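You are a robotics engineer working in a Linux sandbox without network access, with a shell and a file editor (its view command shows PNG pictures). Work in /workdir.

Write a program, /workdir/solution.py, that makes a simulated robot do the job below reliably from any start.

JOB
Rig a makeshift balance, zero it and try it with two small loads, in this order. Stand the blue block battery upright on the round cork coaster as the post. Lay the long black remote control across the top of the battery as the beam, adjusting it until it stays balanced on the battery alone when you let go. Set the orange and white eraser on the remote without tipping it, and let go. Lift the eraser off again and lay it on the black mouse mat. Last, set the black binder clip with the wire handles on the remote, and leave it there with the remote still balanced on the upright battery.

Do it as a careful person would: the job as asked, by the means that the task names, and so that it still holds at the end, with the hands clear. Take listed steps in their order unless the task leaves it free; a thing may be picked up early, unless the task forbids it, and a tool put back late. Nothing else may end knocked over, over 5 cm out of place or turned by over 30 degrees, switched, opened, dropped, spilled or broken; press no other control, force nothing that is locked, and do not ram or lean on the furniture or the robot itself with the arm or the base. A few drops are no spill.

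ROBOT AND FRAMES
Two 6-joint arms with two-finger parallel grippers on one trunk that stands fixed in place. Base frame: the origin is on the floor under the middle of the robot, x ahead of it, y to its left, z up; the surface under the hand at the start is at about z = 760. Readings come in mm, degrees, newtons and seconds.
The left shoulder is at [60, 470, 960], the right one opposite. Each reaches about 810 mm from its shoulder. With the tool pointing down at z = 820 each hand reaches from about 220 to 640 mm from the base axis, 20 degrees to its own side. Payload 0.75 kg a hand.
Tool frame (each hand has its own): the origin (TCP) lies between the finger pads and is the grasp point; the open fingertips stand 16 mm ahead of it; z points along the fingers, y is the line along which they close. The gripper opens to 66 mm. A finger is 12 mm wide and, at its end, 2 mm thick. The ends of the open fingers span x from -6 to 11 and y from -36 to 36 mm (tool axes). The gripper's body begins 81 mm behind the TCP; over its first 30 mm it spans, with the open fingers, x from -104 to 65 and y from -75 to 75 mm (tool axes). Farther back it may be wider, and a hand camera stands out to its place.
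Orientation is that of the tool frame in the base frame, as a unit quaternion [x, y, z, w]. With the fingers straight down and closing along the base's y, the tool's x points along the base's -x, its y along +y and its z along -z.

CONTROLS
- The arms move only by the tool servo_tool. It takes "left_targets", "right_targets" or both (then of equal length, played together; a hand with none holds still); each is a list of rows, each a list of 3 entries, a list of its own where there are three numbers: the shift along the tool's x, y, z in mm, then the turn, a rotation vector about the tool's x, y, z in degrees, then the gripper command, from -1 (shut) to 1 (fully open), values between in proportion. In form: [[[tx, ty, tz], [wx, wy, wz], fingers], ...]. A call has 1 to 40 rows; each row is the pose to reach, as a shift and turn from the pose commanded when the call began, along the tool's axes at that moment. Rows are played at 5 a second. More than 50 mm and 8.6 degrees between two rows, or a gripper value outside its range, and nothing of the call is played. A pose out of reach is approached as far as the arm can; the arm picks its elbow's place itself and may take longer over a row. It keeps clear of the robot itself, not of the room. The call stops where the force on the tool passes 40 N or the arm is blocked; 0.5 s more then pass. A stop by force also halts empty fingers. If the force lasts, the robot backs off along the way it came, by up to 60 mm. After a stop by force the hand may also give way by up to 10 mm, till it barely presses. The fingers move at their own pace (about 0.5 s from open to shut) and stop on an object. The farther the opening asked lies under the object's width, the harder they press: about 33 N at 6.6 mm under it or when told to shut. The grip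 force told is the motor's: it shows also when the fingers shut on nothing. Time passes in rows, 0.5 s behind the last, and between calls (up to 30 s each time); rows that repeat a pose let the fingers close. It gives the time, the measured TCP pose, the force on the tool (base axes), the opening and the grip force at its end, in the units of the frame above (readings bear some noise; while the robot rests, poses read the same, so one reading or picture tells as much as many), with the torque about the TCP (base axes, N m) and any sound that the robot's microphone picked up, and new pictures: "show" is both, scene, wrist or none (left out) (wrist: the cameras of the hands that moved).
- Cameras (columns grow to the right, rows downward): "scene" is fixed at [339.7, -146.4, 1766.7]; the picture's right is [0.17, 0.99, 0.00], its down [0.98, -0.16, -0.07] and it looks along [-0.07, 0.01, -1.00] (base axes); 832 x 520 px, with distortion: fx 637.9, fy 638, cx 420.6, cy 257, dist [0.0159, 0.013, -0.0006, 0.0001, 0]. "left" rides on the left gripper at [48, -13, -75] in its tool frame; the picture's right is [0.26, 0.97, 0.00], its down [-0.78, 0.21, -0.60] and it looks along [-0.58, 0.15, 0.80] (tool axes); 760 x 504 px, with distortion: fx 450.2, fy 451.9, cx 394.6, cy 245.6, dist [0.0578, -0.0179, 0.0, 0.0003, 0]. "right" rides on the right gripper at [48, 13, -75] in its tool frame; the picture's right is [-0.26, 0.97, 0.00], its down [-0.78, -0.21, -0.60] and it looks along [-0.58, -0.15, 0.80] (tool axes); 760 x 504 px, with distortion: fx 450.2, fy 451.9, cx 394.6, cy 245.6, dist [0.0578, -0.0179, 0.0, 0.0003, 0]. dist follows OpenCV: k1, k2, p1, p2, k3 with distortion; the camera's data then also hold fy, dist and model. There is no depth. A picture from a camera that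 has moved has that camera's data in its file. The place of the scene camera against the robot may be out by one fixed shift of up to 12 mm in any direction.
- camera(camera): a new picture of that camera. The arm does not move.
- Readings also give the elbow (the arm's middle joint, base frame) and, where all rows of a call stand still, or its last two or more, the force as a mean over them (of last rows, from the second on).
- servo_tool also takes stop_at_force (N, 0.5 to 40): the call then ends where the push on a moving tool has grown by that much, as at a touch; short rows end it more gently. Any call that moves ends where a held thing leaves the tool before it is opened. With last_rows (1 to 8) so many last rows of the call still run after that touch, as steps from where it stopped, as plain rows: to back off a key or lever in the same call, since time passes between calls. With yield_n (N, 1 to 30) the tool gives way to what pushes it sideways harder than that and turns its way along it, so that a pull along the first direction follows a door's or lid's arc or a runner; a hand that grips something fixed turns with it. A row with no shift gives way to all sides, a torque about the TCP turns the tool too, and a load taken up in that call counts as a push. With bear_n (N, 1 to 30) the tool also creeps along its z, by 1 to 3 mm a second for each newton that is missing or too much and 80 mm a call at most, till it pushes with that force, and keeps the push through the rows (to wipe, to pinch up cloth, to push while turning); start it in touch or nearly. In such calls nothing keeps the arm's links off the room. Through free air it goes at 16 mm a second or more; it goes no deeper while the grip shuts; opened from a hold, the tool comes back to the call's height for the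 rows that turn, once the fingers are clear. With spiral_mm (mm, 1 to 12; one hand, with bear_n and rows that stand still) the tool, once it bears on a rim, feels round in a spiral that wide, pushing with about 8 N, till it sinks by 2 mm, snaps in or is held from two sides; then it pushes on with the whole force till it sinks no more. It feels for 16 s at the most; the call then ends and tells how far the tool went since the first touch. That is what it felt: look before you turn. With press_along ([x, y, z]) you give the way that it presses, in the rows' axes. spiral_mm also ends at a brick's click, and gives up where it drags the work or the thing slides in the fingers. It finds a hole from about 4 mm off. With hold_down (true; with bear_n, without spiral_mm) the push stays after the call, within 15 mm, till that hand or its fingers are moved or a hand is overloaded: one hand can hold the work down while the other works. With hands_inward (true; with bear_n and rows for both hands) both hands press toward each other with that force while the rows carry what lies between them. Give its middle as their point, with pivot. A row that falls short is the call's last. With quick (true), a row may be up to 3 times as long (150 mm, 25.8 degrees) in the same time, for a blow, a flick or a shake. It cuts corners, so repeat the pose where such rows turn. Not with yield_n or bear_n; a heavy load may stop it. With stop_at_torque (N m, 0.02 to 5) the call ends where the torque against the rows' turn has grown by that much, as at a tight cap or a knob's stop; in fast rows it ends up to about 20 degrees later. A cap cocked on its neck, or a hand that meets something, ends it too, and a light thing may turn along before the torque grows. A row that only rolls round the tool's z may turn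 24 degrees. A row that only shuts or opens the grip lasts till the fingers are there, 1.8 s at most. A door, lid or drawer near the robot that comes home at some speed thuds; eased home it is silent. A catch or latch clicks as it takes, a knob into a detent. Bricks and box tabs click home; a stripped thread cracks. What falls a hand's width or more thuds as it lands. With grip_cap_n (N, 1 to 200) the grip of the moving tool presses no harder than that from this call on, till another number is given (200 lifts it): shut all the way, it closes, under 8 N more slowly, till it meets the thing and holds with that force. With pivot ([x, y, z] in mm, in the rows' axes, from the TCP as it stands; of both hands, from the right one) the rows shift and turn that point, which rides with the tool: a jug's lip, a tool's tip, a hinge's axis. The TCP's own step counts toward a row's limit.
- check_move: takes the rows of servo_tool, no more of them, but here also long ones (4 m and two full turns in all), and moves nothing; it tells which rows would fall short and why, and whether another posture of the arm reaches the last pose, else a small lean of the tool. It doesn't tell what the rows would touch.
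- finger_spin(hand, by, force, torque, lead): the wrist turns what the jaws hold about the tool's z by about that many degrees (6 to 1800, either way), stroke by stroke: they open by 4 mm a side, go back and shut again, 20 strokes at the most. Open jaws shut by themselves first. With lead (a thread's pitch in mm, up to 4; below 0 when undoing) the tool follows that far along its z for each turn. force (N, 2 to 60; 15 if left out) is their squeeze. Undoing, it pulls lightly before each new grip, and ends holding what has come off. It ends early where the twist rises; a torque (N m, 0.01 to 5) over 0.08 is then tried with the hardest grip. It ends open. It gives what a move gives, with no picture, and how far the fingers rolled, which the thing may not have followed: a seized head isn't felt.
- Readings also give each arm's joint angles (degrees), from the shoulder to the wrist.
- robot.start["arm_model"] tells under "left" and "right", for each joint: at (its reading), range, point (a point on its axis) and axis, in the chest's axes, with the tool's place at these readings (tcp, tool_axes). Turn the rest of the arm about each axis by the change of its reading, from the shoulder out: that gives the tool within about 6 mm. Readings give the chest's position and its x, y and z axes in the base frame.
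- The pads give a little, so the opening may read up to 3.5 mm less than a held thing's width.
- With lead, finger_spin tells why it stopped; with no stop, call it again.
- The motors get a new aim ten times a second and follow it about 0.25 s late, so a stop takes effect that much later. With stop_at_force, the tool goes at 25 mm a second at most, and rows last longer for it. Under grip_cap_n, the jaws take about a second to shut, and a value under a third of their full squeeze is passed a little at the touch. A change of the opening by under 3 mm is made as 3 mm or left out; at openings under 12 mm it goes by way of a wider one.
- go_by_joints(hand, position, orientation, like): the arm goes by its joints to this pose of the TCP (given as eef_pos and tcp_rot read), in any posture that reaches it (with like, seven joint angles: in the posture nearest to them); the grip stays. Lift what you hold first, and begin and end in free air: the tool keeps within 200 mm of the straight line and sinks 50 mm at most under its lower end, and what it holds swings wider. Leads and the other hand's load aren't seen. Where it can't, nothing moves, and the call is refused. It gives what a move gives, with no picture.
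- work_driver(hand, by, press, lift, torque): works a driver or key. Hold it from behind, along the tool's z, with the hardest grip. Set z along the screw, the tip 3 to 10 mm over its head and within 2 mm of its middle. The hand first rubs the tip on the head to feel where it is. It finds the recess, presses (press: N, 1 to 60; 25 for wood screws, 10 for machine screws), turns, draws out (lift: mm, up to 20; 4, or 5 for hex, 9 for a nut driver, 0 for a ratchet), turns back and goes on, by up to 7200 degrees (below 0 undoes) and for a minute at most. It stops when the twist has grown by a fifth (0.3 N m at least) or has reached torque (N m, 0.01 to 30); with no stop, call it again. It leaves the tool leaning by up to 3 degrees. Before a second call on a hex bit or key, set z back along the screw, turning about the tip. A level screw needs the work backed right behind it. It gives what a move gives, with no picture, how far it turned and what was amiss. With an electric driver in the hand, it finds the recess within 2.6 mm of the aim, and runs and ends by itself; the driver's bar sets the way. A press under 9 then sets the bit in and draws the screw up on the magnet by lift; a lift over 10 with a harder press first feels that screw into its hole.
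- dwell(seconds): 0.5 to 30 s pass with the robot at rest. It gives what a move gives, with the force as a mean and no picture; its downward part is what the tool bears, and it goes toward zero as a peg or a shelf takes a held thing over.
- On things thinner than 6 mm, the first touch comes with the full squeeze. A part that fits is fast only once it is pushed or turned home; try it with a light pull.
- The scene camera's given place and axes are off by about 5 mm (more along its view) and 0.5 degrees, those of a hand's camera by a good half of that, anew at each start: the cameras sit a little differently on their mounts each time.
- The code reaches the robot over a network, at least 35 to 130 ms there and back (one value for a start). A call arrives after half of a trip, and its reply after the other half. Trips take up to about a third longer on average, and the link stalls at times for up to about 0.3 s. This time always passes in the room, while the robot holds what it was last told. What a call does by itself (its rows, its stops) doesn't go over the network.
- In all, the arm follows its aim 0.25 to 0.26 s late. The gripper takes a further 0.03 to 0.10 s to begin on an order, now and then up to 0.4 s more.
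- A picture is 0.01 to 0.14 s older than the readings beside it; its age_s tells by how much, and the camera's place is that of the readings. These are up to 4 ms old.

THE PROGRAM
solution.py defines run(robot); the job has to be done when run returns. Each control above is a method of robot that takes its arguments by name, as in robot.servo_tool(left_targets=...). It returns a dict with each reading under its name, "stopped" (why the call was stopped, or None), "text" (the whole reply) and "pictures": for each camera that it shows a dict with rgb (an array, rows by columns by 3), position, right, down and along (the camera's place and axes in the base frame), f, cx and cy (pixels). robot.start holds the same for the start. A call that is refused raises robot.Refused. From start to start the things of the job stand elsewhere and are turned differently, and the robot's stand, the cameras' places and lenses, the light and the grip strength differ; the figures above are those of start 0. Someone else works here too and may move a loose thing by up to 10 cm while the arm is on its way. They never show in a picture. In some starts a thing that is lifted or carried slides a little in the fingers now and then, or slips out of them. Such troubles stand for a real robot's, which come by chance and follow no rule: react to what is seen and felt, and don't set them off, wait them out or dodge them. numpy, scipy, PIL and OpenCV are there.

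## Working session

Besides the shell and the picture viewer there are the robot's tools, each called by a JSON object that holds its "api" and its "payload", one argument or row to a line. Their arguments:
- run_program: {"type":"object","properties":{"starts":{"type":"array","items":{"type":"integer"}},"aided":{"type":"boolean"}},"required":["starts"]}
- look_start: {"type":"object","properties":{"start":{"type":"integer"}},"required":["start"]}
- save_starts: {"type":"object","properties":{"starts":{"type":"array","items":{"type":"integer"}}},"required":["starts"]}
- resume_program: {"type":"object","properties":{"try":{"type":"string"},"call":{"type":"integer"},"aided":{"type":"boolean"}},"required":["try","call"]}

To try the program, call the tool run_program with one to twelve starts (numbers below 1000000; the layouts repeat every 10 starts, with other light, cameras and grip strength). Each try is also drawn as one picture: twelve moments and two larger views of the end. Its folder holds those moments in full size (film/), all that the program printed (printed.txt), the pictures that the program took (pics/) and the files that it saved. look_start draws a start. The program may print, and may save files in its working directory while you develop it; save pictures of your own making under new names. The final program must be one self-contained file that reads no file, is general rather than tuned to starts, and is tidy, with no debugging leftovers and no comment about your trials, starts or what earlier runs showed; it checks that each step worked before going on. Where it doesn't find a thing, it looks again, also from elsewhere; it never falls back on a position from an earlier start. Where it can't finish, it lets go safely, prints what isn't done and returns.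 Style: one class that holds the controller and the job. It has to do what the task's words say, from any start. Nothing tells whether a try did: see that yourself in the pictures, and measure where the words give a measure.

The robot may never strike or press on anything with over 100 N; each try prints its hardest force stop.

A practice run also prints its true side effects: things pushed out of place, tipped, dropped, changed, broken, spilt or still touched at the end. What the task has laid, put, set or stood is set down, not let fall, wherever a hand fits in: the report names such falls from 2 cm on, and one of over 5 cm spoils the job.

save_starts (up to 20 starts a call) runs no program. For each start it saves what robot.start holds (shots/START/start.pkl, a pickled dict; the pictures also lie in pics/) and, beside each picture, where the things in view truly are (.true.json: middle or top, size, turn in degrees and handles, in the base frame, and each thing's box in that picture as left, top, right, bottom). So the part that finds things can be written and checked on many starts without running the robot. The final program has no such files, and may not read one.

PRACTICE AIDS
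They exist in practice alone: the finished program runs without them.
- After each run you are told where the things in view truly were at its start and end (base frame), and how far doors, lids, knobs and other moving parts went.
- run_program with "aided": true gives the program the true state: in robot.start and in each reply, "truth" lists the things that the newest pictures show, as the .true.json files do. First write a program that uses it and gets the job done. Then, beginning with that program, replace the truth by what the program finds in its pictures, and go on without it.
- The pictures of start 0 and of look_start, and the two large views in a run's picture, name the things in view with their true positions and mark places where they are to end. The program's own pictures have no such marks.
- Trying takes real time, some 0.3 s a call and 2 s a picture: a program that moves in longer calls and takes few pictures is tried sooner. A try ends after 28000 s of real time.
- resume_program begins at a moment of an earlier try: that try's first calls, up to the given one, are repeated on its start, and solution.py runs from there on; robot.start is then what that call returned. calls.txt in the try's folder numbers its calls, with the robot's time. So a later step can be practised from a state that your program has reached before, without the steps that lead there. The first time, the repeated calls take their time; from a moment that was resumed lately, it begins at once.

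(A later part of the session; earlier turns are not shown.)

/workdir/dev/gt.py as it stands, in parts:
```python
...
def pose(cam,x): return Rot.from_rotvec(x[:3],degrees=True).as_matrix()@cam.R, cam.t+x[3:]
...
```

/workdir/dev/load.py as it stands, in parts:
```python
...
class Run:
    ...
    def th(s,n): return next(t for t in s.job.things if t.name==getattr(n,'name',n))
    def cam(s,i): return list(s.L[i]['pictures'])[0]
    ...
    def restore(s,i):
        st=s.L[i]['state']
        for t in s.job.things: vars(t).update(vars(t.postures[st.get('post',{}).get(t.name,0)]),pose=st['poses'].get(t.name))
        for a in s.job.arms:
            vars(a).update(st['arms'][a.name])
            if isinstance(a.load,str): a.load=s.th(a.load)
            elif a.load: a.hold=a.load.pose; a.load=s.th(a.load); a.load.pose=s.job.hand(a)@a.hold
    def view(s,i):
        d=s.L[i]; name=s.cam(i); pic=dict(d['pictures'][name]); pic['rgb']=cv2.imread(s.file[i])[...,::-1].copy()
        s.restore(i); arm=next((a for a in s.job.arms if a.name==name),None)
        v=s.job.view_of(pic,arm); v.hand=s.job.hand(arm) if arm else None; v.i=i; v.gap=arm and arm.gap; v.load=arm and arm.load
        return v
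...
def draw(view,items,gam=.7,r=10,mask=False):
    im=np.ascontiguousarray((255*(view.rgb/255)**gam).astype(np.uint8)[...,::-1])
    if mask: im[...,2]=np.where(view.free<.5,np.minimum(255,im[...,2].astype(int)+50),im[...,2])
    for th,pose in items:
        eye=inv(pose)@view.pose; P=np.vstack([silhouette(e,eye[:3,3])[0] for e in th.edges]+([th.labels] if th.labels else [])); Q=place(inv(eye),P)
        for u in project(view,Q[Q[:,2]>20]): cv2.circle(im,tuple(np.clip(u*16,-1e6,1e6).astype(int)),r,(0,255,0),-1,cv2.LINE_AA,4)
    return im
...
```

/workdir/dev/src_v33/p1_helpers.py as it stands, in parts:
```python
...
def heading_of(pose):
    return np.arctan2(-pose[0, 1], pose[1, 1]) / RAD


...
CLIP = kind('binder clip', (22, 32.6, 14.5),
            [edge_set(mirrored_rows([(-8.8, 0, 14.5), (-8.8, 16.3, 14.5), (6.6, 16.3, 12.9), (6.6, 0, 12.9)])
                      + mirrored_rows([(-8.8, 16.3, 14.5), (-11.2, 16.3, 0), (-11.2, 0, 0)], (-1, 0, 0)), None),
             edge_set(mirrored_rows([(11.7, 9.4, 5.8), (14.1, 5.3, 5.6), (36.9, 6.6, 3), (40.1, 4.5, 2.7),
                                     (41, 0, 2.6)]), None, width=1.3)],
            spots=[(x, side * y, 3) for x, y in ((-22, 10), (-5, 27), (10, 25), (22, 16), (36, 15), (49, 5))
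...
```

```bash
cd /workdir; cat src/p3_move.py
```

```text
    # ------------------------------------------------------------ choosing poses

    @staticmethod
    def outward(arm, position):
        away = position - arm.shoulder
        return np.arctan2(away[1], away[0]) / RAD

    @staticmethod
    def wrist(arm, hand):
        return place(hand @ inv(arm.home @ TOOL_TO_HAND), arm.points[4])

    def stretch(self, arm, hand):
        return norm(self.wrist(arm, hand) - arm.shoulder)

    def bend(self, arm, hand):
        """The angle between forearm and fingers: in all, and downward."""
        wrist, stretch = self.wrist(arm, hand), self.stretch(arm, hand)
        rise = np.arcsin((wrist - arm.shoulder)[2] / stretch) - np.arccos(min(stretch / ARM_LENGTH, 1))
        along, _, up = hand[:3, 2] @ facing(wrist, self.outward(arm, wrist), rise / RAD)[:3, :3]
        return np.arccos(-along) / RAD, np.arcsin(up) / RAD

    def obstacles(self, load):
        """The poses and boxes of all that stands on the desk, but for this thing."""
        return ([(self.mat.pose, box) for box in (KEYBOARD, MOUSE)]
                + [(thing.pose, thing.box) for thing in self.things[2:] if thing is not load])

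    def leeway(self, arm, hand):
        """How far hand and forearm stay from the computer."""
        if self.mat.pose is None:
            return np.inf
        forearm = np.linspace(self.wrist(arm, hand), arm.shoulder, 20), 35
        return min(min(distances(centres, self.mat.pose, COMPUTER) - radii)
                   for centres, radii in (forearm, hand_balls(hand, 50)))

    def strain(self, arm, hand, load=None):
        """Zero for an easy pose of the hand. It grows with a long reach, an awkward wrist and things in the way."""
        balls = centres, radii = hand_balls(hand, load.size[1] + 14 if load else 66)
        bend, downward = self.bend(arm, hand)
        margins = [EASY_STRETCH - self.stretch(arm, hand), 2 * (bend - 20), 2 * (115 - bend), 2 * downward,
                   (45 - abs(wrap(heading_of(hand) - self.outward(arm, hand[:3, 3])))) / 4,
                   self.leeway(arm, hand) - 20, 3 * (min((centres[:, 2] - radii)[4:]) - DESK - 15)]
        margins += [3 * clearance(balls, pose, box) for pose, box in self.obstacles(load)]
        return (np.minimum(margins, 0) ** 2).sum()

    def vantage(self, arm, point, heading, lean, distance):
        """An easy pose of the hand, near this heading and lean, from which a point shows between the fingertips."""
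        back = frame(distance * unit(inv(arm.fingers)[:3, 3]))
        choices = [(facing(point, heading + swing, other) @ back, abs(swing) + abs(other - lean))
                   for swing, other in product(range(-60, 61, 15), range(0, 46, 5))]
        return min(choices, key=lambda choice: self.strain(arm, choice[0]) + choice[1])[0]

    def plan(self, arm, thing, targets):
        """The easiest way to take a thing to one of the targets: its cost, the hand's pose on it, and the target."""
        choices = []
        offsets = range(-45, 46, 15) if thing is self.remote else [0]
        for offset, turn, lean in product(offsets, (0, 180), range(-45, 46, 3)):
            grip = facing((offset, 0, thing.grip), turn, lean)
            cost = 250 * bool(offset) + 3 * abs(offset) + abs(lean - 15) + self.strain(arm, thing.pose @ grip, thing)
            choices += [(cost + self.strain(arm, target @ grip, thing), grip, target) for target in targets]
        return min(choices, key=lambda choice: choice[0])

    # ------------------------------------------------------------ motion

    def play(self, arm, aims, **options):
        """Plays joint aims as rows of the tool. Gives whether all were within reach."""
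        for first in range(0, len(aims), 40):
            part = aims[first:first + 40]
            poses = [self.chain(arm, aim)[0] for aim in part]
            changes = [numbers(inv(arm.command) @ pose).tolist() for pose in poses]
            rows = [[change[:3], change[3:], arm.opening / 33 - 1] for change in changes]
            reply = self.robot.servo_tool(**{arm.name + '_targets': rows}, **options)
            for each in self.arms:
                self.take_readings(each, reply)
            if reply['stopped'] or 'out of reach' in reply['text']:
                arm.command, arm.aim = arm.tool, arm.q
                if reply['stopped']:
                    raise RuntimeError(reply['stopped'])
                return False
            arm.command, arm.aim = poses[-1], part[-1]
        return True

    def way_to(self, arm, goal, pace):
        """The hand's poses on the way to a goal.

        It turns by way of facing outward. It goes straight, or in a bow if the computer is too near.
        """
        start, outward = self.hand(arm), self.outward(arm, goal[:3, 3])
        shift = (goal - start)[:3, 3]
        swing = wrap(heading_of(goal) - outward) - wrap(heading_of(start) - outward)
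        turn = numbers(inv(start) @ frame(turn=(0, 0, -swing)) @ goal)[3:]
        needed = min(self.leeway(arm, start), self.leeway(arm, goal), 20) - 5
        for bow in range(0, 121, 20):
            count = int(1.6 * max(norm(shift) + 3 * bow, 4 * (abs(swing) + norm(turn))) / pace) + 1
            way = [frame(start[:3, 3] + shift * part + (0, bow * np.sin(np.pi * part), 0), (0, 0, swing * part))
                   @ frame(-start[:3, 3]) @ start @ frame(turn=turn * part)
                   for part in (1 - np.cos(np.linspace(0, np.pi, count + 1)[1:])) / 2]
            if min(self.leeway(arm, hand) for hand in way) > needed:
                return way
        raise RuntimeError(f'the computer is in the way of the {arm.name} hand')

    def move(self, arm, goal, pace):
        """Goes directly to a pose of the hand.

        While a joint moves, its aim leads by the edge of its friction band. At the end the aim
        returns to the band's middle, and the miss teaches where that edge lies.
        """
        path = [arm.q]
        for hand in self.way_to(arm, goal, pace):
            path.append(self.joints_for(arm, hand, path[-1]))
        path = np.array(path)
        if self.stretch(arm, goal) > FULL_STRETCH or (np.clip(path[-1], *arm.limits) != path[-1]).any():
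            raise RuntimeError(f'the {arm.name} arm cannot reach that pose')
        moving, rising = np.ptp(path, axis=0) > 0.03, np.diff(path, axis=0) > 0
        leads = np.where(moving, np.where(rising, arm.lead[1], arm.lead[-1]), arm.aim - arm.q)
        middle = (arm.lead[1] + arm.lead[-1]) / 2
        aims = [arm.q + middle + 0.8 * (leads[0] - middle), *(path[1:] + leads)]
        reached = self.play(arm, aims + [aims[-1]] * 2 + [path[-1] + np.where(moving, middle, leads[-1])])
        if norm(self.miss(arm, goal)) > 30:
            raise RuntimeError(f'the {arm.name} arm fell short')
        short = (path[-1] - arm.q) * moving * reached * BAND_LEARNING
        for side in (-1, 1):
            lead = arm.lead[side] + short * np.where(rising[-1] == (side > 0), 1, BAND_SHARING)
            arm.lead[side] = np.clip(lead, BAND_MIDDLE - BAND_HALF - 1, BAND_MIDDLE + BAND_HALF + 1)

    def follow_drift(self, arm):
        """Rows are relative, so the command drifts. In free air that shows as a shift of the bands."""
        shift = (arm.lead[1] + arm.lead[-1]) / 2 - BAND_MIDDLE
        drift = shift - np.clip(shift, -0.6, 0.6)
        arm.lead = {side: lead - drift for side, lead in arm.lead.items()}
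        arm.aim = arm.aim - drift
        arm.command = self.chain(arm, arm.aim)[0]

    def carrying_height(self, arm, goal):
        """The least height at which the hand and its load clear all that lies on the way to a pose."""
        heights, lattice = [self.hand(arm)[2, 3], goal[2, 3]], place(arm.hold, filling(arm.load.box, 8))
        for hand, (pose, box) in product(self.way_to(arm, goal, 25), self.obstacles(arm.load)):
            centres, radii = hand_balls(hand, arm.gap)
            centres, radii = np.vstack([centres, place(hand, lattice)]), np.pad(radii, (0, len(lattice)))
            over = distances(centres * (1, 1, 0), facing((*pose[:2, 3], 0), heading_of(pose)), box) < radii + 12
            top = place(pose, filling(box, 2))[:, 2].max()
            heights.extend(top + 14 + hand[2, 3] - (centres[:, 2] - radii)[over])
        return max(heights)

    def travel(self, arm, goal):
        """Goes to a pose of the hand: up first and down last, and over all things."""
        start, pace = self.hand(arm), 10 if arm.load else 22
        if norm((goal - start)[:2, 3]) > 25 or norm(numbers(inv(start) @ goal)[3:]) > 30:
            height = self.carrying_height(arm, goal) if arm.load else CRUISE
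            if start[2, 3] < height - 5:
                self.move(arm, raised(start, height - start[2, 3]), pace)
            if goal[2, 3] < height - 5:
                self.move(arm, raised(goal, height - goal[2, 3]), pace)
            self.follow_drift(arm)
        self.move(arm, goal, pace)

    def rest(self, arm):
        arm.opening = 66
        if norm((self.hand(arm) - REST[arm.name])[:3, 3]) > 20:
            self.travel(arm, REST[arm.name])

    def miss(self, arm, goal):
        """How far the hand is from a pose: ahead, sideways and upward."""
        return (self.hand(arm) - goal)[:3, 3] @ facing((0, 0, 0), heading_of(goal))[:3, :3]

    def settle(self, arm, goal, tolerance):
        """Corrects the hand's pose until it is within the tolerance."""
        for _ in range(15):
            if norm(numbers(inv(goal) @ self.hand(arm))[3:]) < 0.7 and (abs(self.miss(arm, goal)) < tolerance).all():
                return
            self.move(arm, goal, 6)
            if norm(self.miss(arm, goal)) > 10:
                raise RuntimeError(f'something holds the {arm.name} hand up')

    def set_fingers(self, arm, opening, **options):
        arm.opening = opening
        self.play(arm, [arm.aim] * 7, **options)

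    def shoulder_way(self, arm):
        """How the fingertips shift for each degree that the shoulder lets the arm down."""
        motion = self.chain(arm, arm.q)[1][:, 1]
        return motion[:3] + np.cross(motion[3:] * RAD, self.hand(arm)[:3, 3])

    def lower_to_touch(self, arm, goal):
        """Lets the shoulder down by a millimetre at a time until hand or load touch, then eases off."""
        shoulder = np.eye(6)[1]
        aim = arm.aim + shoulder * (arm.q + arm.lead[1] - 0.25 - arm.aim)
        heights = [self.miss(arm, goal)[2]]
        while heights[-1] > -8:
            aim = aim - shoulder / self.shoulder_way(arm)[2]
            self.play(arm, [aim])
            heights.append(self.miss(arm, goal)[2])
            patience = 5 if heights[-1] < 1.2 else 11
            if len(heights) >= patience and heights[-patience] - heights[-1] < 0.7:
                break
        self.play(arm, [aim - 0.9 * shoulder] * 2)
```

```bash
cd /workdir; cat src/p4_job.py
```

```text
    # ------------------------------------------------------------ finding things

    def grounded(self, thing, pose):
        """A level pose on the desk, the mat or the coaster, whichever lies under this one."""
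        height = DESK
        if (abs(place(inv(self.mat.pose), pose[:3, 3])[:2]) < self.mat.size[:2] / 2).all():
            height += self.mat.top
        if thing is not self.coaster and norm((pose - self.coaster.pose)[:2, 3]) < self.coaster.size[0] / 2:
            height += self.coaster.top
        return facing((*pose[:2, 3], height), heading_of(pose))

    def uncovered(self, view, thing, pose):
        """The view without the things that lie higher than this one."""
        for other in self.things[2:]:
            if other is not thing and other.pose[2, 3] > pose[2, 3] + 5:
                view = without_box(view, other.pose, other.box)
        return view

    def likeliest(self, view, thing, centre, radius):
        """A thing's likeliest pose in a view from afar, with the keyboard and the mouse left out."""
        for box in (KEYBOARD, MOUSE):
            view = without_box(view, self.mat.pose, box)
        return search(view, thing, centre, radius)[0][1]

    def fit_level(self, view, thing, posture, near, radius):
        """The best fit of a thing that lies level, on the ground or as high as it was."""
        ground = self.grounded(thing, near)
        starts = [self.grounded(thing, pose) for _, pose in search(view, posture, ground[:3, 3], radius)[:8]]
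        if near[2, 3] > ground[2, 3] + 20:
            starts += [near] + [pose for _, pose in search(view, posture, near[:3, 3], radius)[:4]]
        return refine(view, posture, best_fit(view, posture, starts, LYING)[1])

    def fit_leaning(self, view, thing, posture, near, radius):
        """The best fit of a thing that leans on something. Being freer, it has to match better."""
        ground = self.grounded(thing, near)
        leans = [(0, 0), (-25, 0), (25, 0), (0, -12), (0, 12), (0, -24), (0, 24)]
        tilts = [frame((0, 0, 4 + np.abs(lean) @ posture.size[1::-1] * RAD / 2), (*lean, 0)) for lean in leans]
        starts = [pose for tilt in tilts for _, pose in search(view, posture, ground[:3, 3], radius, tilt)[:4]]
        matched, pose = refine(view, posture, best_fit(view, posture, starts, LEANING, (20, 12, 7, 4, 3))[1])
        return matched * (matched > 0.67), pose

    def spot(self, view, thing, near, radius):
        """Whether the view shows a thing within radius of a pose. If so, its pose and posture are taken over."""
        view = self.uncovered(view, thing, near)
        for method in (self.fit_level, self.fit_leaning):
            fits = [(*method(view, thing, posture, near, radius), posture) for posture in thing.postures]
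            matched, pose, posture = max(fits, key=lambda found: found[0] + 0.1 * (found is fits[0]))
            apart = min(distances(pose[:3, 3], self.mat.pose, box) for box in (KEYBOARD, MOUSE)) > 5
            if matched > posture.enough and (apart or thing is self.remote):
                vars(thing).update(vars(posture), pose=pose)
                return True
        return False

    def still_there(self, view, thing, within=5):
        """Whether the view shows a thing near its last pose. If so, the new pose is taken over."""
        view = self.uncovered(view, thing, thing.pose)
        matched, pose = refine(view, thing, thing.pose)
        matched = max(matched, fit(view, thing, pose, MISJUDGED, (4, 3, 3))[0])
        if matched < thing.least or norm((pose - thing.pose)[:3, 3]) > within:
            return False
        thing.pose = pose
        return True

    def guesses(self, thing):
        """Where to look for a thing, and from how far aside: at its last place, then farther afield."""
        yield thing.pose, 0
        yield thing.pose, 30
        for arm in self.arms:
            self.rest(arm)
        ground = self.grounded(thing, thing.pose)
        yield self.likeliest(self.look(), thing, ground[:3, 3], 200), -20
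        for centre, way in product((ground, self.mat.pose), range(0, 360, 60)):
            yield facing(centre[:3, 3], way) @ frame((90, 0, 0)), 0

    def overlook(self, arm, thing, point, swing=0):
        """A pose of the hand from which all of a thing shows, if it lies at this point."""
        return self.vantage(arm, point, self.outward(arm, point) + swing, 5, 120 + 0.4 * thing.size[0])

    def locate(self, arm, thing):
        """Finds a thing with a hand's camera, and goes on until it has seen it from close by."""
        for guess, swing in self.guesses(thing):
            arm.opening = 66
            for _ in range(3):
                point = guess[:3, 3]
                goal = self.overlook(arm, thing, point, swing)
                if self.strain(arm, goal) > 400:
                    break
                self.travel(arm, goal)
                if not self.spot(self.look(arm), thing, guess, 110):
                    break
                guess = thing.pose
                if norm(guess[:3, 3] - point) < 30:
                    return
        raise RuntimeError(f'the {thing.name} was not found')

    # ------------------------------------------------------------ taking and setting down

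    def reach_for(self, arm, thing, grip):
        """Brings the open fingers round a thing, and sees to it that it is between them."""
        clear = thing.top - thing.grip
        arm.opening = thing.size[1] + 14
        self.travel(arm, thing.pose @ raised(grip, clear + 20, back=18))
        if self.still_there(self.look(arm), thing, 10):
            for height, tolerance in ((clear + 8, (2.5, 1.5, 3)), (5, (2, 1, 2)), (0, (1.5, 0.6, 0.8))):
                self.settle(arm, thing.pose @ raised(grip, height), tolerance)
            if self.still_there(self.look(arm), thing, 4):
                return
        raise RuntimeError(f'the {thing.name} is not where it was')

    def take(self, arm, thing, targets):
        """Picks a thing up in a way that suits one of the targets. Gives that target."""
        cost, grip, target = self.plan(arm, thing, targets)
        if cost > 900:
            raise RuntimeError(f'the fingers cannot get at the {thing.name}')
        self.reach_for(arm, thing, grip)
        if thing is self.remote and thing.pose[2, 3] < DESK + 5:  # its round sides need the deepest hold
            self.lower_to_touch(arm, thing.pose @ raised(grip, -3))
        self.set_fingers(arm, 0, grip_cap_n=thing.force + abs(grip[0, 3]) / 3)
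        held = inv(self.hand(arm)) @ thing.pose
        pitch = np.arctan2(held[0, 2], held[2, 2]) / RAD
        arm.hold = frame(held[:3, 3] * (1, 0, 1), (0, pitch, 0)) @ frame(turn=(0, 0, 180 * (held[1, 1] < 0)))
        arm.load, thing.support = thing, None
        if thing.origin is None:
            thing.origin = thing.pose
        if not self.holds(arm):
            self.let_go(arm)
            raise RuntimeError(f'the fingers did not close on the sides of the {thing.name}')
        self.move(arm, raised(self.hand(arm), HOVER), 5)
        self.check_load(arm)
        return target

    @staticmethod
    def holds(arm):
        return abs(arm.gap + 1 - arm.load.size[1]) < 3

    def check_load(self, arm):
        """Looks whether the load has slid in the fingers, and if so, how it lies in them now.

        The camera looks along the clip, so it cannot tell how far that has slid lengthwise.
        """
        load, view = arm.load, self.look(arm)
        if not self.holds(arm):
            raise RuntimeError(f'the {load.name} has slipped')
        matched, pose = fit(view, load, load.pose, FAST)
        if norm((pose - load.pose)[:3, 3]) > 2:
            matched = share(view, load, load.pose)
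        tips = frame(inv(arm.hold)[:3, 3])
        for spread in [SINKING] if load is self.clip else [SLIDING, PIVOTING]:
            shifts, pitches = ([0, -0.8 * free, 0.8 * free] if free > 1 else [0] for free in spread[::4])
            starts = [load.pose @ tips @ frame((x, 0, z), (0, pitch, 0)) @ inv(tips)
                      for x, z, pitch in product(shifts, (0, -4), pitches)]
            better, pose = best_fit(view, load, starts, spread)
            if better > matched + 0.15:
                matched, arm.hold, load.pose = better, inv(self.hand(arm)) @ pose, pose
        if matched < 0.8 * load.least:
            raise RuntimeError(f'the {load.name} has slid too far in the fingers')
        return view

    def check_load_and_support(self, arm, support):
        view = self.check_load(arm)
        if support is self.mat:
            return
        if not self.still_there(view if arm is self.right else self.look(self.right), support):
            raise RuntimeError(f'the {support.name} has moved')

    def bring(self, arm, target):
        """Carries the load to just above a target, and round the keyboard rather than over it."""
        lane = place(self.mat.pose, LANE)
        if arm is self.left and (arm.load.pose[1, 3] > lane[1]) != (target[1, 3] > lane[1]):
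            hand = facing(lane, self.outward(arm, lane) + 180 * (arm.hold[1, 1] < 0)) @ inv(arm.hold)
            self.travel(arm, raised(hand, self.carrying_height(arm, hand) - hand[2, 3]))
        self.travel(arm, raised(target, HOVER) @ inv(arm.hold))

    def set_down(self, arm, target, support, tolerance):
        """Lowers the load until the support bears it, and lets go if it is then at the target."""
        seat = inv(support.pose) @ target
        for _ in range(5):
            self.bring(arm, target)
            self.check_load_and_support(arm, support)
            if arm is self.right:
                target = support.pose @ seat
            goal, way = target @ inv(arm.hold), self.shoulder_way(arm)
            self.settle(arm, raised(goal, 8), (2, 1.5, 2))
            self.settle(arm, frame(way * 4 / way[2]) @ goal, (*tolerance, 1))
            self.lower_to_touch(arm, goal)
            self.check_load_and_support(arm, support)
            if (abs(self.miss(arm, target @ inv(arm.hold))) < (*2.5 * np.array(tolerance), 5)).all():
                load = arm.load
                self.let_go(arm)
                load.pose, load.support = raised(load.pose, target[2, 3] - load.pose[2, 3]), support
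                return
        raise RuntimeError(f'the {arm.load.name} could not be set down on the {support.name}')

    def let_go(self, arm):
        load, arm.load = arm.load, None
        self.set_fingers(arm, min(max(arm.gap, load.size[1]) + 12, 66))
        self.move(arm, raised(self.hand(arm), load.top - load.grip + 20), 6)

    def clear_hands(self):
        """Puts down what a hand still holds, and takes both hands away."""
        for arm in sorted(self.arms, key=lambda arm: bool(arm.load)):
            load = arm.load
            if load:
                self.set_fingers(arm, 0)
            if load and arm.gap > 3:
                target = min(self.parking(load), key=lambda pose: self.strain(arm, pose @ inv(arm.hold), load))
                self.bring(arm, target)
                self.move(arm, raised(target, 8) @ inv(arm.hold), 6)
                self.lower_to_touch(arm, target @ inv(arm.hold))
                self.let_go(arm)
            elif load:
                arm.load = None
                above_beam = rests_on(self.remote, self.battery) and norm((load.pose - self.remote.pose)[:2, 3]) < 25
                level = facing((*load.pose[:2, 3], top_of(self.remote)[2]), heading_of(load.pose))
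                load.pose = level if above_beam else self.grounded(load, load.pose)
            self.move(arm, raised(self.hand(arm), np.clip(CRUISE - self.hand(arm)[2, 3], 0, 60)), 10)
            self.rest(arm)

    # ------------------------------------------------------------ putting things right

    def free_spot(self, thing):
        """A point on the near half of the mat, well away from all other things."""
        grid = np.array(list(product(range(-90, 1, 15), range(-45, 91, 15), [self.mat.top])))
        spots = place(self.mat.pose, grid)
        room = np.min([distances(spots, other.pose, other.box) for other in self.things[1:] if other is not thing], 0)
        return spots[(np.minimum(room, 70) - 0.1 * norm(grid, axis=1)).argmax()]

    def parking(self, thing):
        """Poses in which a thing is out of the way: the remote where it first lay, all else on the bare mat."""
        return both_ways(thing.origin) if thing is self.remote else all_ways(self.free_spot(thing))

    def shift(self, arm, thing, targets):
        """Takes a thing to one of these places on the ground."""
        self.set_down(arm, self.take(arm, thing, targets), self.mat, (3, 3))

    def put_aside(self, thing):
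        arm, other = self.arms if thing is self.remote else self.arms[::-1]
        self.rest(other)
        self.locate(arm, thing)
        self.shift(arm, thing, self.parking(thing))
        self.rest(self.left)

    def raise_battery(self):
        """Lays the toppled battery on the bare mat with its terminals to the left, and stands it up from there."""
        arm, battery, spot = self.right, self.battery, self.free_spot(self.battery)
        ready = facing(spot, self.outward(arm, spot) + 90)
        self.shift(arm, battery, both_ways(ready))
        self.locate(arm, battery)
        view = self.look(arm)
        battery.pose = max(both_ways(battery.pose), key=lambda pose: glint(view, battery, pose))
        if battery.pose[:3, 0] @ ready[:3, 0] < 0:
            self.shift(arm, battery, [ready])
        self.shift(arm, battery, [pose @ inv(battery.upright) for pose in both_ways(ready)])
        vars(battery).update(vars(BATTERY), pose=self.grounded(battery, battery.pose @ battery.upright))

    # ------------------------------------------------------------ the job

    @staticmethod
    def across(support):
        return both_ways(facing(top_of(support), heading_of(support.pose) + 90))

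    def post_heading(self):
        """The battery's heading that puts its terminals in line with the left arm, which lays the beam."""
        return self.outward(self.left, self.coaster.pose[:3, 3]) + 90

    def stand_battery(self):
        """From a tight place, the battery is first taken out by its broad faces."""
        arm, battery = self.right, self.battery
        self.locate(arm, self.coaster)
        self.locate(arm, battery)
        targets = both_ways(facing(top_of(self.coaster), self.post_heading()))
        if battery.upright is not None:
            self.raise_battery()
        elif self.plan(arm, battery, targets)[0] > 300:
            vars(battery).update(vars(TURNED_BATTERY), pose=battery.pose @ frame(turn=(0, 0, 90)))
            self.shift(arm, battery, self.parking(battery))
        else:
            self.set_down(arm, self.take(arm, battery, targets), self.coaster, (2, 2))

    def lay_remote(self):
        """The left hand measures the post from where it will lay the beam, while the right one keeps watch."""
        self.rest(self.right)
        _, grip, target = self.plan(self.left, self.remote, self.across(self.battery))
        middle = place(self.battery.pose, self.battery.size * (0, 0, 0.5))
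        laying, aside = facing(middle, heading_of(target @ grip), tilt_of(grip)), inv(self.left.fingers)[1, 3]
        for distance in (55, 80, 110):
            self.travel(self.left, laying @ frame((-distance / 2, -aside, distance)))
            if self.still_there(self.look(self.left), self.battery, 10):
                break
        else:
            raise RuntimeError('the left hand does not see the battery')
        self.locate(self.left, self.remote)
        target = self.take(self.left, self.remote, self.across(self.battery))
        self.bring(self.left, target)
        self.travel(self.right, self.vantage(self.right, middle, self.post_heading(), 35, 180))
        self.set_down(self.left, target, self.battery, (2, 0.5))
        self.rest(self.left)

    def move_load(self, load, targets, support, tolerance):
        """Takes a load to one of the targets. Where the beam bars the way to it, that comes off first."""
        self.locate(self.right, load)
        _, grip, _ = self.plan(self.right, load, targets)
        balls = hand_balls(load.pose @ grip, load.size[1] + 14)
        if load.pose[2, 3] < self.remote.pose[2, 3] and clearance(balls, self.remote.pose, self.remote.box) < 0:
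            self.put_aside(self.remote)
            self.put_aside(load)
        else:
            self.set_down(self.right, self.take(self.right, load, targets), support, tolerance)

    def set_eraser(self):
        self.move_load(self.eraser, self.across(self.remote), self.remote, (1, 1.5))

    def remove_eraser(self):
        self.move_load(self.eraser, all_ways(self.free_spot(self.eraser)), self.mat, (3, 3))

    def set_clip(self):
        self.move_load(self.clip, [pose @ CLIP_SEAT for pose in self.across(self.remote)], self.remote, (1, 1.5))

    def seen_on(self, thing, support):
        """Whether a thing was set down on a support, and is seen to be still there."""
        if thing.support is support:
            self.locate(self.right, thing)
            thing.support = support if rests_on(thing, support) else None
        return thing.support is support

    def progress(self):
        """How many steps are done, as the cameras show it now."""
        if not self.calibrated:
            return 0
        if not self.seen_on(self.remote, self.battery):
            self.clear_coaster()
            stands = self.seen_on(self.battery, self.coaster)
            return 2 if stands and abs(wrap(heading_of(self.battery.pose) - self.post_heading(), 180)) < 15 else 1
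        self.eraser_tried = self.eraser_tried or self.seen_on(self.eraser, self.remote)
        if not self.eraser_tried:
            return 3
        if not self.seen_on(self.eraser, self.mat):
            return 4
        return 6 if self.seen_on(self.clip, self.remote) else 5

    def post_stands(self):
        self.travel(self.right, self.overlook(self.right, self.battery, top_of(self.coaster)))
        return self.battery.support is self.coaster and self.still_there(self.look(self.right), self.battery)

    def clear_coaster(self):
        """With the beam down, the loads have to be tried anew, and what has fallen near the post has to go."""
        self.eraser_tried = False
        for load in (self.eraser, self.clip):
            if load.pose[2, 3] > DESK + 50:
                load.pose, load.support = self.grounded(load, load.pose), None
        for thing in (self.remote, self.eraser, self.clip):
            if thing.origin is not None:
                distance = distances(top_of(self.coaster), thing.pose, thing.box)
                if distance < 40 or thing is self.remote and distance < 110 and not self.post_stands():
                    self.put_aside(thing)

    def run(self):
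        actions = [self.survey, self.stand_battery, self.lay_remote, self.set_eraser, self.remove_eraser, self.set_clip]
        done = setbacks = 0
        for _ in range(TRIES):
            try:
                if setbacks:
                    self.clear_hands()
                done = self.progress()
                if done == len(STEPS):
                    break
                actions[done]()
                setbacks = 0
            except (RuntimeError, self.robot.Refused) as trouble:
                print(f'Setback: {trouble}')
                setbacks += 1
                if setbacks == SETBACKS_IN_A_ROW:
                    break
        try:
            self.clear_hands()
        except (RuntimeError, self.robot.Refused) as trouble:
            print(f'The hands could not be taken away: {trouble}')
        print('The job is done.' if done == len(STEPS) else 'Not done: ' + '; '.join(STEPS[done:]) + '.')


def run(robot):
    BalanceJob(robot).run()
```

```bash
cd /workdir; cat dev/harness.py; cat dev/load.py; cat dev/ev.sh; cat dev/t_scene.py; ls dev shots; ls runs/025_start153 runs/025_start153/pics | head -80
```

```text
# ======== dev harness ========
import pickle, traceback, time
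np.set_printoptions(suppress=True,linewidth=250,precision=1,floatmode='fixed',sign=' ',legacy='1.25')
TN={'mouse mat':'mouse mat','coaster':'coaster','battery':'block battery','remote control':'remote control','eraser':'eraser','binder clip':'binder clip'}
def snapshot(job):
    return dict(poses={t.name:t.pose for t in job.things},post={t.name:([k for k,p in enumerate(t.postures) if p.edges is t.edges]+[0])[0] for t in job.things},flags=(job.calibrated,job.eraser_tried),
                arms={a.name:dict(vars(a),load=a.load and a.load.name,lead=dict(a.lead)) for a in job.arms})
class Spy:
    def __init__(s,r):
        s.r=r; s.start=r.start; s.Refused=r.Refused; s.log=[dict(r.start,call='start')]; s.truth={}; s.f=open('trace.txt','w'); s.clock=0; s.job=None; s.ref={}; s.events=[]; s.upd(r.start)
    def event(s,*w):
        line='%d %.0fs '%(len(s.log)-1,s.clock)+' '.join(str(x) for x in w); s.events.append(line); print('EVENT',line,file=s.f,flush=True)
    def upd(s,o):
        for t in o.get('truth') or []:
            if t['name'] in TN.values(): s.truth[t['name']]=dict(t,n=len(s.log)-1)
    def watch(s):
        j=s.job
        for th in j.things:
            t=s.truth.get(TN[th.name])
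            if t is None or t['n']!=len(s.log)-1: continue
            arm=next((a for a in j.arms if a.load is th),None); c=place(j.off,t['centre']); key=arm and arm.name; tl=t['tilt']
            if arm:
                h=j.hand(arm); c=place(inv(h),c); tl=round(tl-tilt_of(h@arm.hold))
            old=s.ref.get(th.name)
            if old is None or old[0]!=key: s.ref[th.name]=(key,c,tl,t['yaw']); continue
            if norm(c-old[1])>4 or abs(tl-old[2])>3:
                s.event('SLID' if arm else 'MOVED',th.name,(c-old[1]).round(0),'tilt %s>%s yaw %s>%s'%(old[2],t['tilt'],old[3],t['yaw']),'at',t['centre']); s.ref[th.name]=(key,c,tl,t['yaw'])
    def __getattr__(s,k):
        def f(**kw):
            if s.job and s.job.calibrated: s.watch()
            o=getattr(s.r,k)(**kw); d={a:b for a,b in o.items() if a!='text'}; d['call']=k; d['kw']=kw
            if s.job: d['state']=snapshot(s.job)
            s.log.append(d); s.upd(o); s.clock=o.get('clock',s.clock)
            if o.get('stopped'): s.event('STOP',o['stopped'][:110])
            for l in o['text'].splitlines():
                if 'sound' in l or 'hear' in l or 'short' in l: s.event('TEXT',l[:150])
            return o
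        return f
_best_fit,_fit=best_fit,fit; LAST=[]
def best_fit(*a):
    r=_best_fit(*a); LAST.append(r[0]); return r
class Dev(BalanceJob):
    off=np.eye(4)
    def note(s,*w):
        print('%3d %5.0f'%(len(s.robot.log)-1,s.robot.clock),*[('%.2f'%x if isinstance(x,(float,np.floating)) else x) for x in w],file=s.robot.f,flush=True)
    def tp(s,n):
        t=s.robot.truth.get(TN[n.name])
        if t is None: return None
        p=facing([*t['centre'][:2],t['centre'][2]-t['size'][2]/2],t['yaw']+(180 if n is s.eraser else 90))
        return p@frame((-15,0,0)) if n is s.clip else p
    def err(s,th,pose):
        if pose is None: return 'None'
        t=s.robot.truth.get(TN[th.name]); o='at %s %.0f tilt %.1f'%(pose[:3,3],heading_of(pose),tilt_of(pose))
        if t is None or t['n']<len(s.robot.log)-1: return o
        d=inv(pose)@s.off@s.tp(th); return o+' | true-est %s yaw %.0f tilt %s'%(d[:3,3],wrap(heading_of(d),180),t['tilt'])
    def survey(s):
        super().survey()
        for a in s.arms: s.note(a.name,a.errors,numbers(inv(TOOL_TO_HAND)@a.mount@a.fingers))
        s.note('views',len(s.survey_views),[(round(share(v,s.mat,s.mat.pose),2),round(share(v,s.coaster,s.coaster.pose),2)) for v in s.survey_views])
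        if s.robot.truth:
            c=s.tp(s.coaster); y=wrap(heading_of(s.mat.pose)+1.2,180)
            s.off=frame(s.coaster.pose[:3,3],(0,0,y))@frame(-c[:3,3]); s.note('frame off',(s.coaster.pose-c)[:3,3],y)
    def still_there(s,view,th,*a,**k):
        r=super().still_there(view,th,*a,**k); s.note('  measure',view.arm and view.arm.name,th.name,LAST[-1],s.err(th,th.pose if r else None)); return r
    def spot(s,view,th,*a,**k):
        n=len(LAST); r=super().spot(view,th,*a,**k); s.note('  spot',view.arm and view.arm.name,th.name,'/'.join('%.2f'%x for x in LAST[n+1::2]),s.err(th,th.pose if r else None)); return r
    def plan(s,arm,th,targets):
        c,g,t=super().plan(arm,th,targets); s.note('plan',th.name,g[0,3],'cost %.0f'%c,'lean %.0f heading %.0f>%.0f strain %.0f %.0f'%(-np.arcsin(np.clip(-g[2,0],-1,1))/RAD,heading_of(th.pose@g),heading_of(t@g),s.strain(arm,th.pose@g,th),s.strain(arm,t@g,th))); return c,g,t
    def check_load(s,arm):
        old=arm.hold; th=arm.load; LAST.append(-1.)
        try: v=super().check_load(arm)
        finally: s.note('  load',th.name,'gap',arm.gap,'loose',LAST[-1],s.err(th,th.pose))
        s.note('     tight',fit(v,th,s.hand(arm)@old,FAST)[0])
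        if arm.hold is not old: s.robot.event('refit',th.name,numbers(inv(old)@arm.hold))
        return v
    def lower_to_touch(s,arm,goal):
        n=len(s.robot.log); h=s.miss(arm,goal); super().lower_to_touch(arm,goal); s.note('touch',len(s.robot.log)-n,'steps',h,'>',s.miss(arm,goal))
    def progress(s):
        r=super().progress(); s.note('PROGRESS',r); return r
    def clear_hands(s):
        s.note('clear hands'); super().clear_hands()
def run(robot):
    spy=Spy(robot); job=Dev(spy); spy.job=job; t0=time.time()
    try: job.run()
    except Quit: pass
    except Exception: traceback.print_exc(); traceback.print_exc(file=spy.f)
    finally:
        print('calls',len(spy.log),'pictures',sum(1 for d in spy.log if d.get('pictures')),'real %.0f s'%(time.time()-t0),'events',len(spy.events)); spy.f.close()
        for d in spy.log:
            for p in (d.get('pictures') or {}).values(): p['rgb']=None
        pickle.dump(spy.log,open('log.pkl','wb'))
# ---- fault injection: DROP = {layout key: (thing, part of the carry, extra lean)}
DROP={}; ONLY_VIEWS=False
_travel=BalanceJob.travel
def travel(s,arm,goal):
    plan=getattr(s,'drop',None)
    if plan and arm.load and arm.load.name==plan[0] and norm((goal-s.hand(arm))[:2,3])>25:
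      if plan[5]: s.drop=plan[:5]+(plan[5]-1,)
      else:
        s.drop=None; start=s.hand(arm); k=plan[1]; h=max(start[2,3],goal[2,3])
        p=start[:3,3]*(1-k)+goal[:3,3]*k; p[2]=h+plan[3]
        _travel(s,arm,facing(p,heading_of(start)+k*wrap(heading_of(goal)-heading_of(start))+plan[4],tilt_of(start)+plan[2]))
        s.robot.event('INJECT',plan); s.set_fingers(arm,66); s.set_fingers(arm,0); views(s,arm); raise RuntimeError('injected drop')
    _travel(s,arm,goal)
Dev.travel=travel
_init=BalanceJob.__init__
def init(s,robot):
    _init(s,robot); key=round(robot.start['right_eef_pos'][0],1)
    print('key',key); s.drop=DROP.get(key)
Dev.__init__=init

class Quit(Exception): pass
def views(s,arm):
    if not ONLY_VIEWS: return
    th=arm.load; s.clear_hands(); s.look(); s.note('truth',s.robot.truth[TN[th.name]])
    p=place(s.off,s.robot.truth[TN[th.name]]['centre'])
    for a in (s.right,s.left):
        for swing,d in ((0,120+.4*th.size[0]),(45,120),(-45,120),(0,50)):
            g=s.vantage(a,p,s.outward(a,p)+swing,5,d)
            if s.strain(a,g)<400: s.travel(a,g); s.look(a); s.note('fallen view',a.name,swing,d)
        s.rest(a)
    raise Quit

# ---- pre-moves: the robot itself puts a thing elsewhere, then forgets it
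PRE={}
_progress=Dev.progress
def progress(s):
    if s.calibrated and getattr(s,'pre',None):
        (name,(dx,dy)),s.pre=s.pre,None; th=next(t for t in s.things if t.name==name); arm=s.right
        s.locate(arm,th); old=th.pose
        if th is s.battery: vars(th).update(vars(TURNED_BATTERY),pose=th.pose@frame(turn=(0,0,90)))
        s.shift(arm,th,[frame((dx,dy,0))@th.pose]); s.rest(arm)
        vars(th).update(vars(th.postures[0]),pose=old,origin=None,support=None); s.robot.event('PREMOVED',name)
    return _progress(s)
Dev.progress=progress
_init2=Dev.__init__
def init2(s,robot):
    _init2(s,robot); s.pre=PRE.get(round(robot.start['right_eef_pos'][0],1))
Dev.__init__=init2
import sys,pickle,json,time,glob,os,re
exec(''.join(open(f).read() for f in sorted(glob.glob('/workdir/src/p[0-9]*.py'))))
sys.path.insert(0,'/workdir/dev'); from mont import mont
np.set_printoptions(suppress=True,linewidth=190,precision=2,floatmode='fixed',sign=' ')
TN={'mouse mat':'mouse mat','coaster':'coaster','battery':'block battery','remote control':'remote control','eraser':'eraser','binder clip':'binder clip'}
ERASER=POSTURES[4][0]
class Run:
    def __init__(s,run):
        s.name=run; s.dir='/workdir/runs/'+run; s.L=pickle.load(open(s.dir+'/log.pkl','rb'))
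        files=[f for f in sorted(glob.glob(s.dir+'/pics/*.png'),key=lambda f:int(os.path.basename(f).split('_')[0])) if not os.path.basename(f).startswith('000')]
        s.idx=[i for i,d in enumerate(s.L) if i and d.get('pictures')]
        files=files[len(files)-len(s.idx):]
        s.file=dict(zip(s.idx,files)); s.job=BalanceJob(Record(start=s.L[0]))
        t=open(s.dir+'/trace.txt').read(); s.trace=t
        m=re.search(r'(\d+) +\d+ frame off \[(.*?)\] (\S+)',t); s.cal=int(m.group(1)) if m else 0
        s.after=[i for i in s.idx if i>s.cal]; s.off=np.eye(4)
        if s.after and m:
            st=s.L[s.after[0]]['state']; c=s.raw(COASTER,s.cal)
            if c is not None: s.off=frame(st['poses']['coaster'][:3,3],(0,0,float(m.group(3))))@frame(-c[:3,3])
    def th(s,n): return next(t for t in s.job.things if t.name==getattr(n,'name',n))
    def cam(s,i): return list(s.L[i]['pictures'])[0]
    def rec(s,n,i):
        for d in s.L[i::-1]:
            for t in d.get('truth') or []:
                if t['name']==TN[n.name]: return t
    def fresh(s,n,i): return any(t['name']==TN[n.name] for t in s.L[i].get('truth') or [])
    def raw(s,n,i):
        t=s.rec(n,i)
        if t is None: return None
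        p=facing([*t['centre'][:2],t['centre'][2]-t['size'][2]/2],t['yaw']+(180 if n.name=='eraser' else 90))
        return p@frame((-15,0,0)) if n.name=='binder clip' else p
    def true(s,n,i): return s.off@s.raw(n,i)
    def restore(s,i):
        st=s.L[i]['state']
        for t in s.job.things: vars(t).update(vars(t.postures[st.get('post',{}).get(t.name,0)]),pose=st['poses'].get(t.name))
        for a in s.job.arms:
            vars(a).update(st['arms'][a.name])
            if isinstance(a.load,str): a.load=s.th(a.load)
            elif a.load: a.hold=a.load.pose; a.load=s.th(a.load); a.load.pose=s.job.hand(a)@a.hold
    def view(s,i):
        d=s.L[i]; name=s.cam(i); pic=dict(d['pictures'][name]); pic['rgb']=cv2.imread(s.file[i])[...,::-1].copy()
        s.restore(i); arm=next((a for a in s.job.arms if a.name==name),None)
        v=s.job.view_of(pic,arm); v.hand=s.job.hand(arm) if arm else None; v.i=i; v.gap=arm and arm.gap; v.load=arm and arm.load
        return v
    def where(s,pat):
        return sorted({int(l.split()[0]) for l in s.trace.splitlines() if re.search(pat,l) and l.split()[0].isdigit()})
def draw(view,items,gam=.7,r=10,mask=False):
    im=np.ascontiguousarray((255*(view.rgb/255)**gam).astype(np.uint8)[...,::-1])
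    if mask: im[...,2]=np.where(view.free<.5,np.minimum(255,im[...,2].astype(int)+50),im[...,2])
    for th,pose in items:
        eye=inv(pose)@view.pose; P=np.vstack([silhouette(e,eye[:3,3])[0] for e in th.edges]+([th.labels] if th.labels else [])); Q=place(inv(eye),P)
        for u in project(view,Q[Q[:,2]>20]): cv2.circle(im,tuple(np.clip(u*16,-1e6,1e6).astype(int)),r,(0,255,0),-1,cv2.LINE_AA,4)
    return im
def crop(im,view,p,w=130,h=None,k=2):
    u=project(view,place(inv(view.pose),p)); h=h or w
    return cv2.resize(cv2.getRectSubPix(im,(2*w,2*h),tuple(map(float,u))),None,fx=k,fy=k,interpolation=cv2.INTER_CUBIC)
OLD=('012_start0','013_start1','013_start2','013_start3','013_start4','013_start6')
#!/bin/bash
# events of a batch
for d in /workdir/runs/$1_*; do echo "== $(basename $d) $(grep -c PROGRESS $d/trace.txt) passes"; grep -E "EVENT|None|Error" $d/trace.txt | cut -c1-170 | head -${2:-12}; done
exec(open('/workdir/dev/load.py').read())
def truths(s):
    T={}
    for f in glob.glob(f'/workdir/shots/{s%10}/pics/*.true.json')+glob.glob(f'/workdir/shots/{s%10+10}/pics/*.true.json'):
        for t in json.load(open(f))['things']: T[t['name']]=t
    return T
def go(s,v):
    T=truths(s); o='%2d'%s; t0=time.time()
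    for n in (MAT,COASTER,BATTERY,REMOTE,ERASER,CLIP):
        if n is MAT or n is REMOTE: sc,p=search(v,n,np.array([420,0,760.]),300)[0]
        else: sc,p=search(v,n,mat[:3,3]+[0,0,3],160)[0]
        if n is MAT: mat=p
        t=T[TN[n.name]]; o+=' |%s %.2f %4.0f %4.0f %3.0f'%(n.name[:3],sc,*(p[:2,3]-t['centre'][:2]),wrap(heading_of(p)-t['yaw']-(180 if n is ERASER else 90),n.period))
    print(o,'%.1fs'%(time.time()-t0),v.pose[:3,3].round())
for r in OLD+('013_start5',):
    R=Run(r); go(int(r[-1]),R.view(R.idx[0]))
for s in range(7,20):
    st=pickle.load(open(f'/workdir/shots/{s}/start.pkl','rb')); j=BalanceJob(Record(start=st)); go(s,j.view_of(st['pictures']['scene'],None)); 
    if s<12: print('     ',st['left_eef_pos'],st['right_eef_pos'],st['right_tcp_rot'])
dev:
base.py
base2.py
base3.py
clipgeo.py
crops.py
e1.py
e2.py
e3.py
e4.py
e5.py
e6.py
e7.py
e8.py
e9.py
errfit.py
ev.sh
fing.py
gt.py
harness.py
idplot.py
idstat.py
idstat2.py
kin.py
lag.py
lay.py
load.py
maxim.py
mk.sh
mkres.py
mont.py
noise.py
off.py
ortho.py
shapefit.py
src_v1
src_v2
src_v31
src_v32
src_v33
t1.py
t_b.py
t_bow.py
t_broad.py
t_chk.py
t_clip.py
t_close.py
t_comp.py
t_confirm.py
t_drift.py
t_drift2.py
t_er.py
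t_er2.py
t_er3.py
t_f.py
t_fall.py
t_fast.py
t_find.py
t_fing.py
t_fing2.py
t_hold.py
t_jit.py
t_lean.py
t_moved.py
t_norm.py
t_off.py
t_piv.py
t_plan.py
t_plan2.py
t_plan2m.py
t_post.py
t_raise.py
t_rem.py
t_s.py
t_scene.py
t_spot.py
t_survey.py
t_v.py
t_wr.py
t_x.py
t_y.py
t_z.py
vis0.py

shots:
0
1
10
11
12
13
14
15
16
17
18
19
2
3
4
5
6
7
8
9
runs/025_start153:
calls.txt
film
film.png
log.pkl
pics
printed.txt
solution.py
trace.txt

runs/025_start153/pics:
000_left.json
000_left.png
000_right.json
000_right.png
000_scene.json
000_scene.png
007_scene.json
007_scene.png
010_left.json
010_left.png
012_left.json
012_left.png
015_left.json
015_left.png
019_left.json
019_left.png
022_left.json
022_left.png
028_left.json
028_left.png
032_left.json
032_left.png
036_right.json
036_right.png
039_right.json
039_right.png
041_right.json
041_right.png
044_right.json
044_right.png
048_right.json
048_right.png
053_right.json
053_right.png
057_right.json
057_right.png
061_right.json
061_right.png
064_right.json
064_right.png
070_right.json
070_right.png
075_right.json
075_right.png
078_right.json
078_right.png
082_right.json
082_right.png
098_right.json
098_right.png
105_right.json
105_right.png
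112_left.json
112_left.png
116_left.json
116_left.png
119_left.json
119_left.png
126_left.json
126_left.png
140_left.json
140_left.png
149_left.json
149_left.png
150_right.json
150_right.png
176_left.json
176_left.png
177_right.json
```

```bash
cd /workdir; cat > dev/t_153.py <<'E'
exec(open('/workdir/dev/load.py').read())
R=Run('025_start153')
v=R.view(R.idx[0]); R.restore(R.idx[1]); j=R.job
print(R.cam(R.idx[0]))
for t in j.things: print(t.name,t.pose[:3,3],heading_of(t.pose))
im=draw(v,[(t,t.pose) for t in j.things],r=6)
v2=R.view(237); R.restore(238)
im2=draw(v2,[(CLIP,R.th(CLIP).pose)])
cv2.imwrite('/workdir/pics/x.png',np.vstack([im[:,:760],im2]))
E
python3 dev/t_153.py; grep -n -E "^2[2-4][0-9] " runs/025_start153/trace.txt | cut -c1-200
```

```text
scene
mouse mat [ 416.84 -151.47  760.00] -0.0
coaster [426.27 -66.61 763.00] -0.0
battery [ 406.84 -188.47  763.00] -0.0
remote control [ 278.27  118.81  760.00] 103.16875982239141
eraser [325.61 -56.43 763.00] 93.78565241570152
binder clip [524.84  -3.68 763.00] -89.20963883228053
69:226   434 touch 12 steps [ 0.7  1.1  4.4] > [-0.5 -0.5 -0.4]
70:227   434   load eraser gap 21.50 loose 0.92 at [ 424.1 -185.2  762.6] -0 tilt 0.8 | true-est [ 2.1  0.9  0.4] yaw -1 tilt 0
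71:227   434      tight 0.92
72:232   447   spot right remote control 0.79 at [434.4 -57.9 816.9] 124 tilt 0.1 | true-est [ 1.2  0.6  0.6] yaw 0 tilt 0
73:234   453   spot right eraser 0.88/0.45 at [ 425.3 -184.0  762.2] 1 tilt 0.1 | true-est [ 1.0 -0.2  0.8] yaw -1 tilt 0
74:234   453 PROGRESS 5
75:237   461   spot right binder clip 0.49/0.75 at [ 641.7   58.9  744.9] 132 tilt 19.3 | true-est [ 45.7 372.3 -89.2] yaw -44 tilt 0
76:241   475   spot right binder clip 0.47/0.77 at [ 609.6   37.2  765.1] 130 tilt 16.2 | true-est [ 27.0 333.0 -92.1] yaw -42 tilt 0
77:245   492   spot right binder clip 0.42/0.65 None
78:249   510   spot right binder clip 0.51/0.80 at [ 613.7   34.5  767.0] 139 tilt 17.6 | true-est [  76.8  323.2 -104.0] yaw -50 tilt 0
79:249   510 plan binder clip 0.00 cost 55597 lean 45 heading -41>34 strain 55411 156
80:249   510 plan binder clip 0.00 cost 55597 lean 45 heading -41>34 strain 55411 156
81:249   510 clear hands
```

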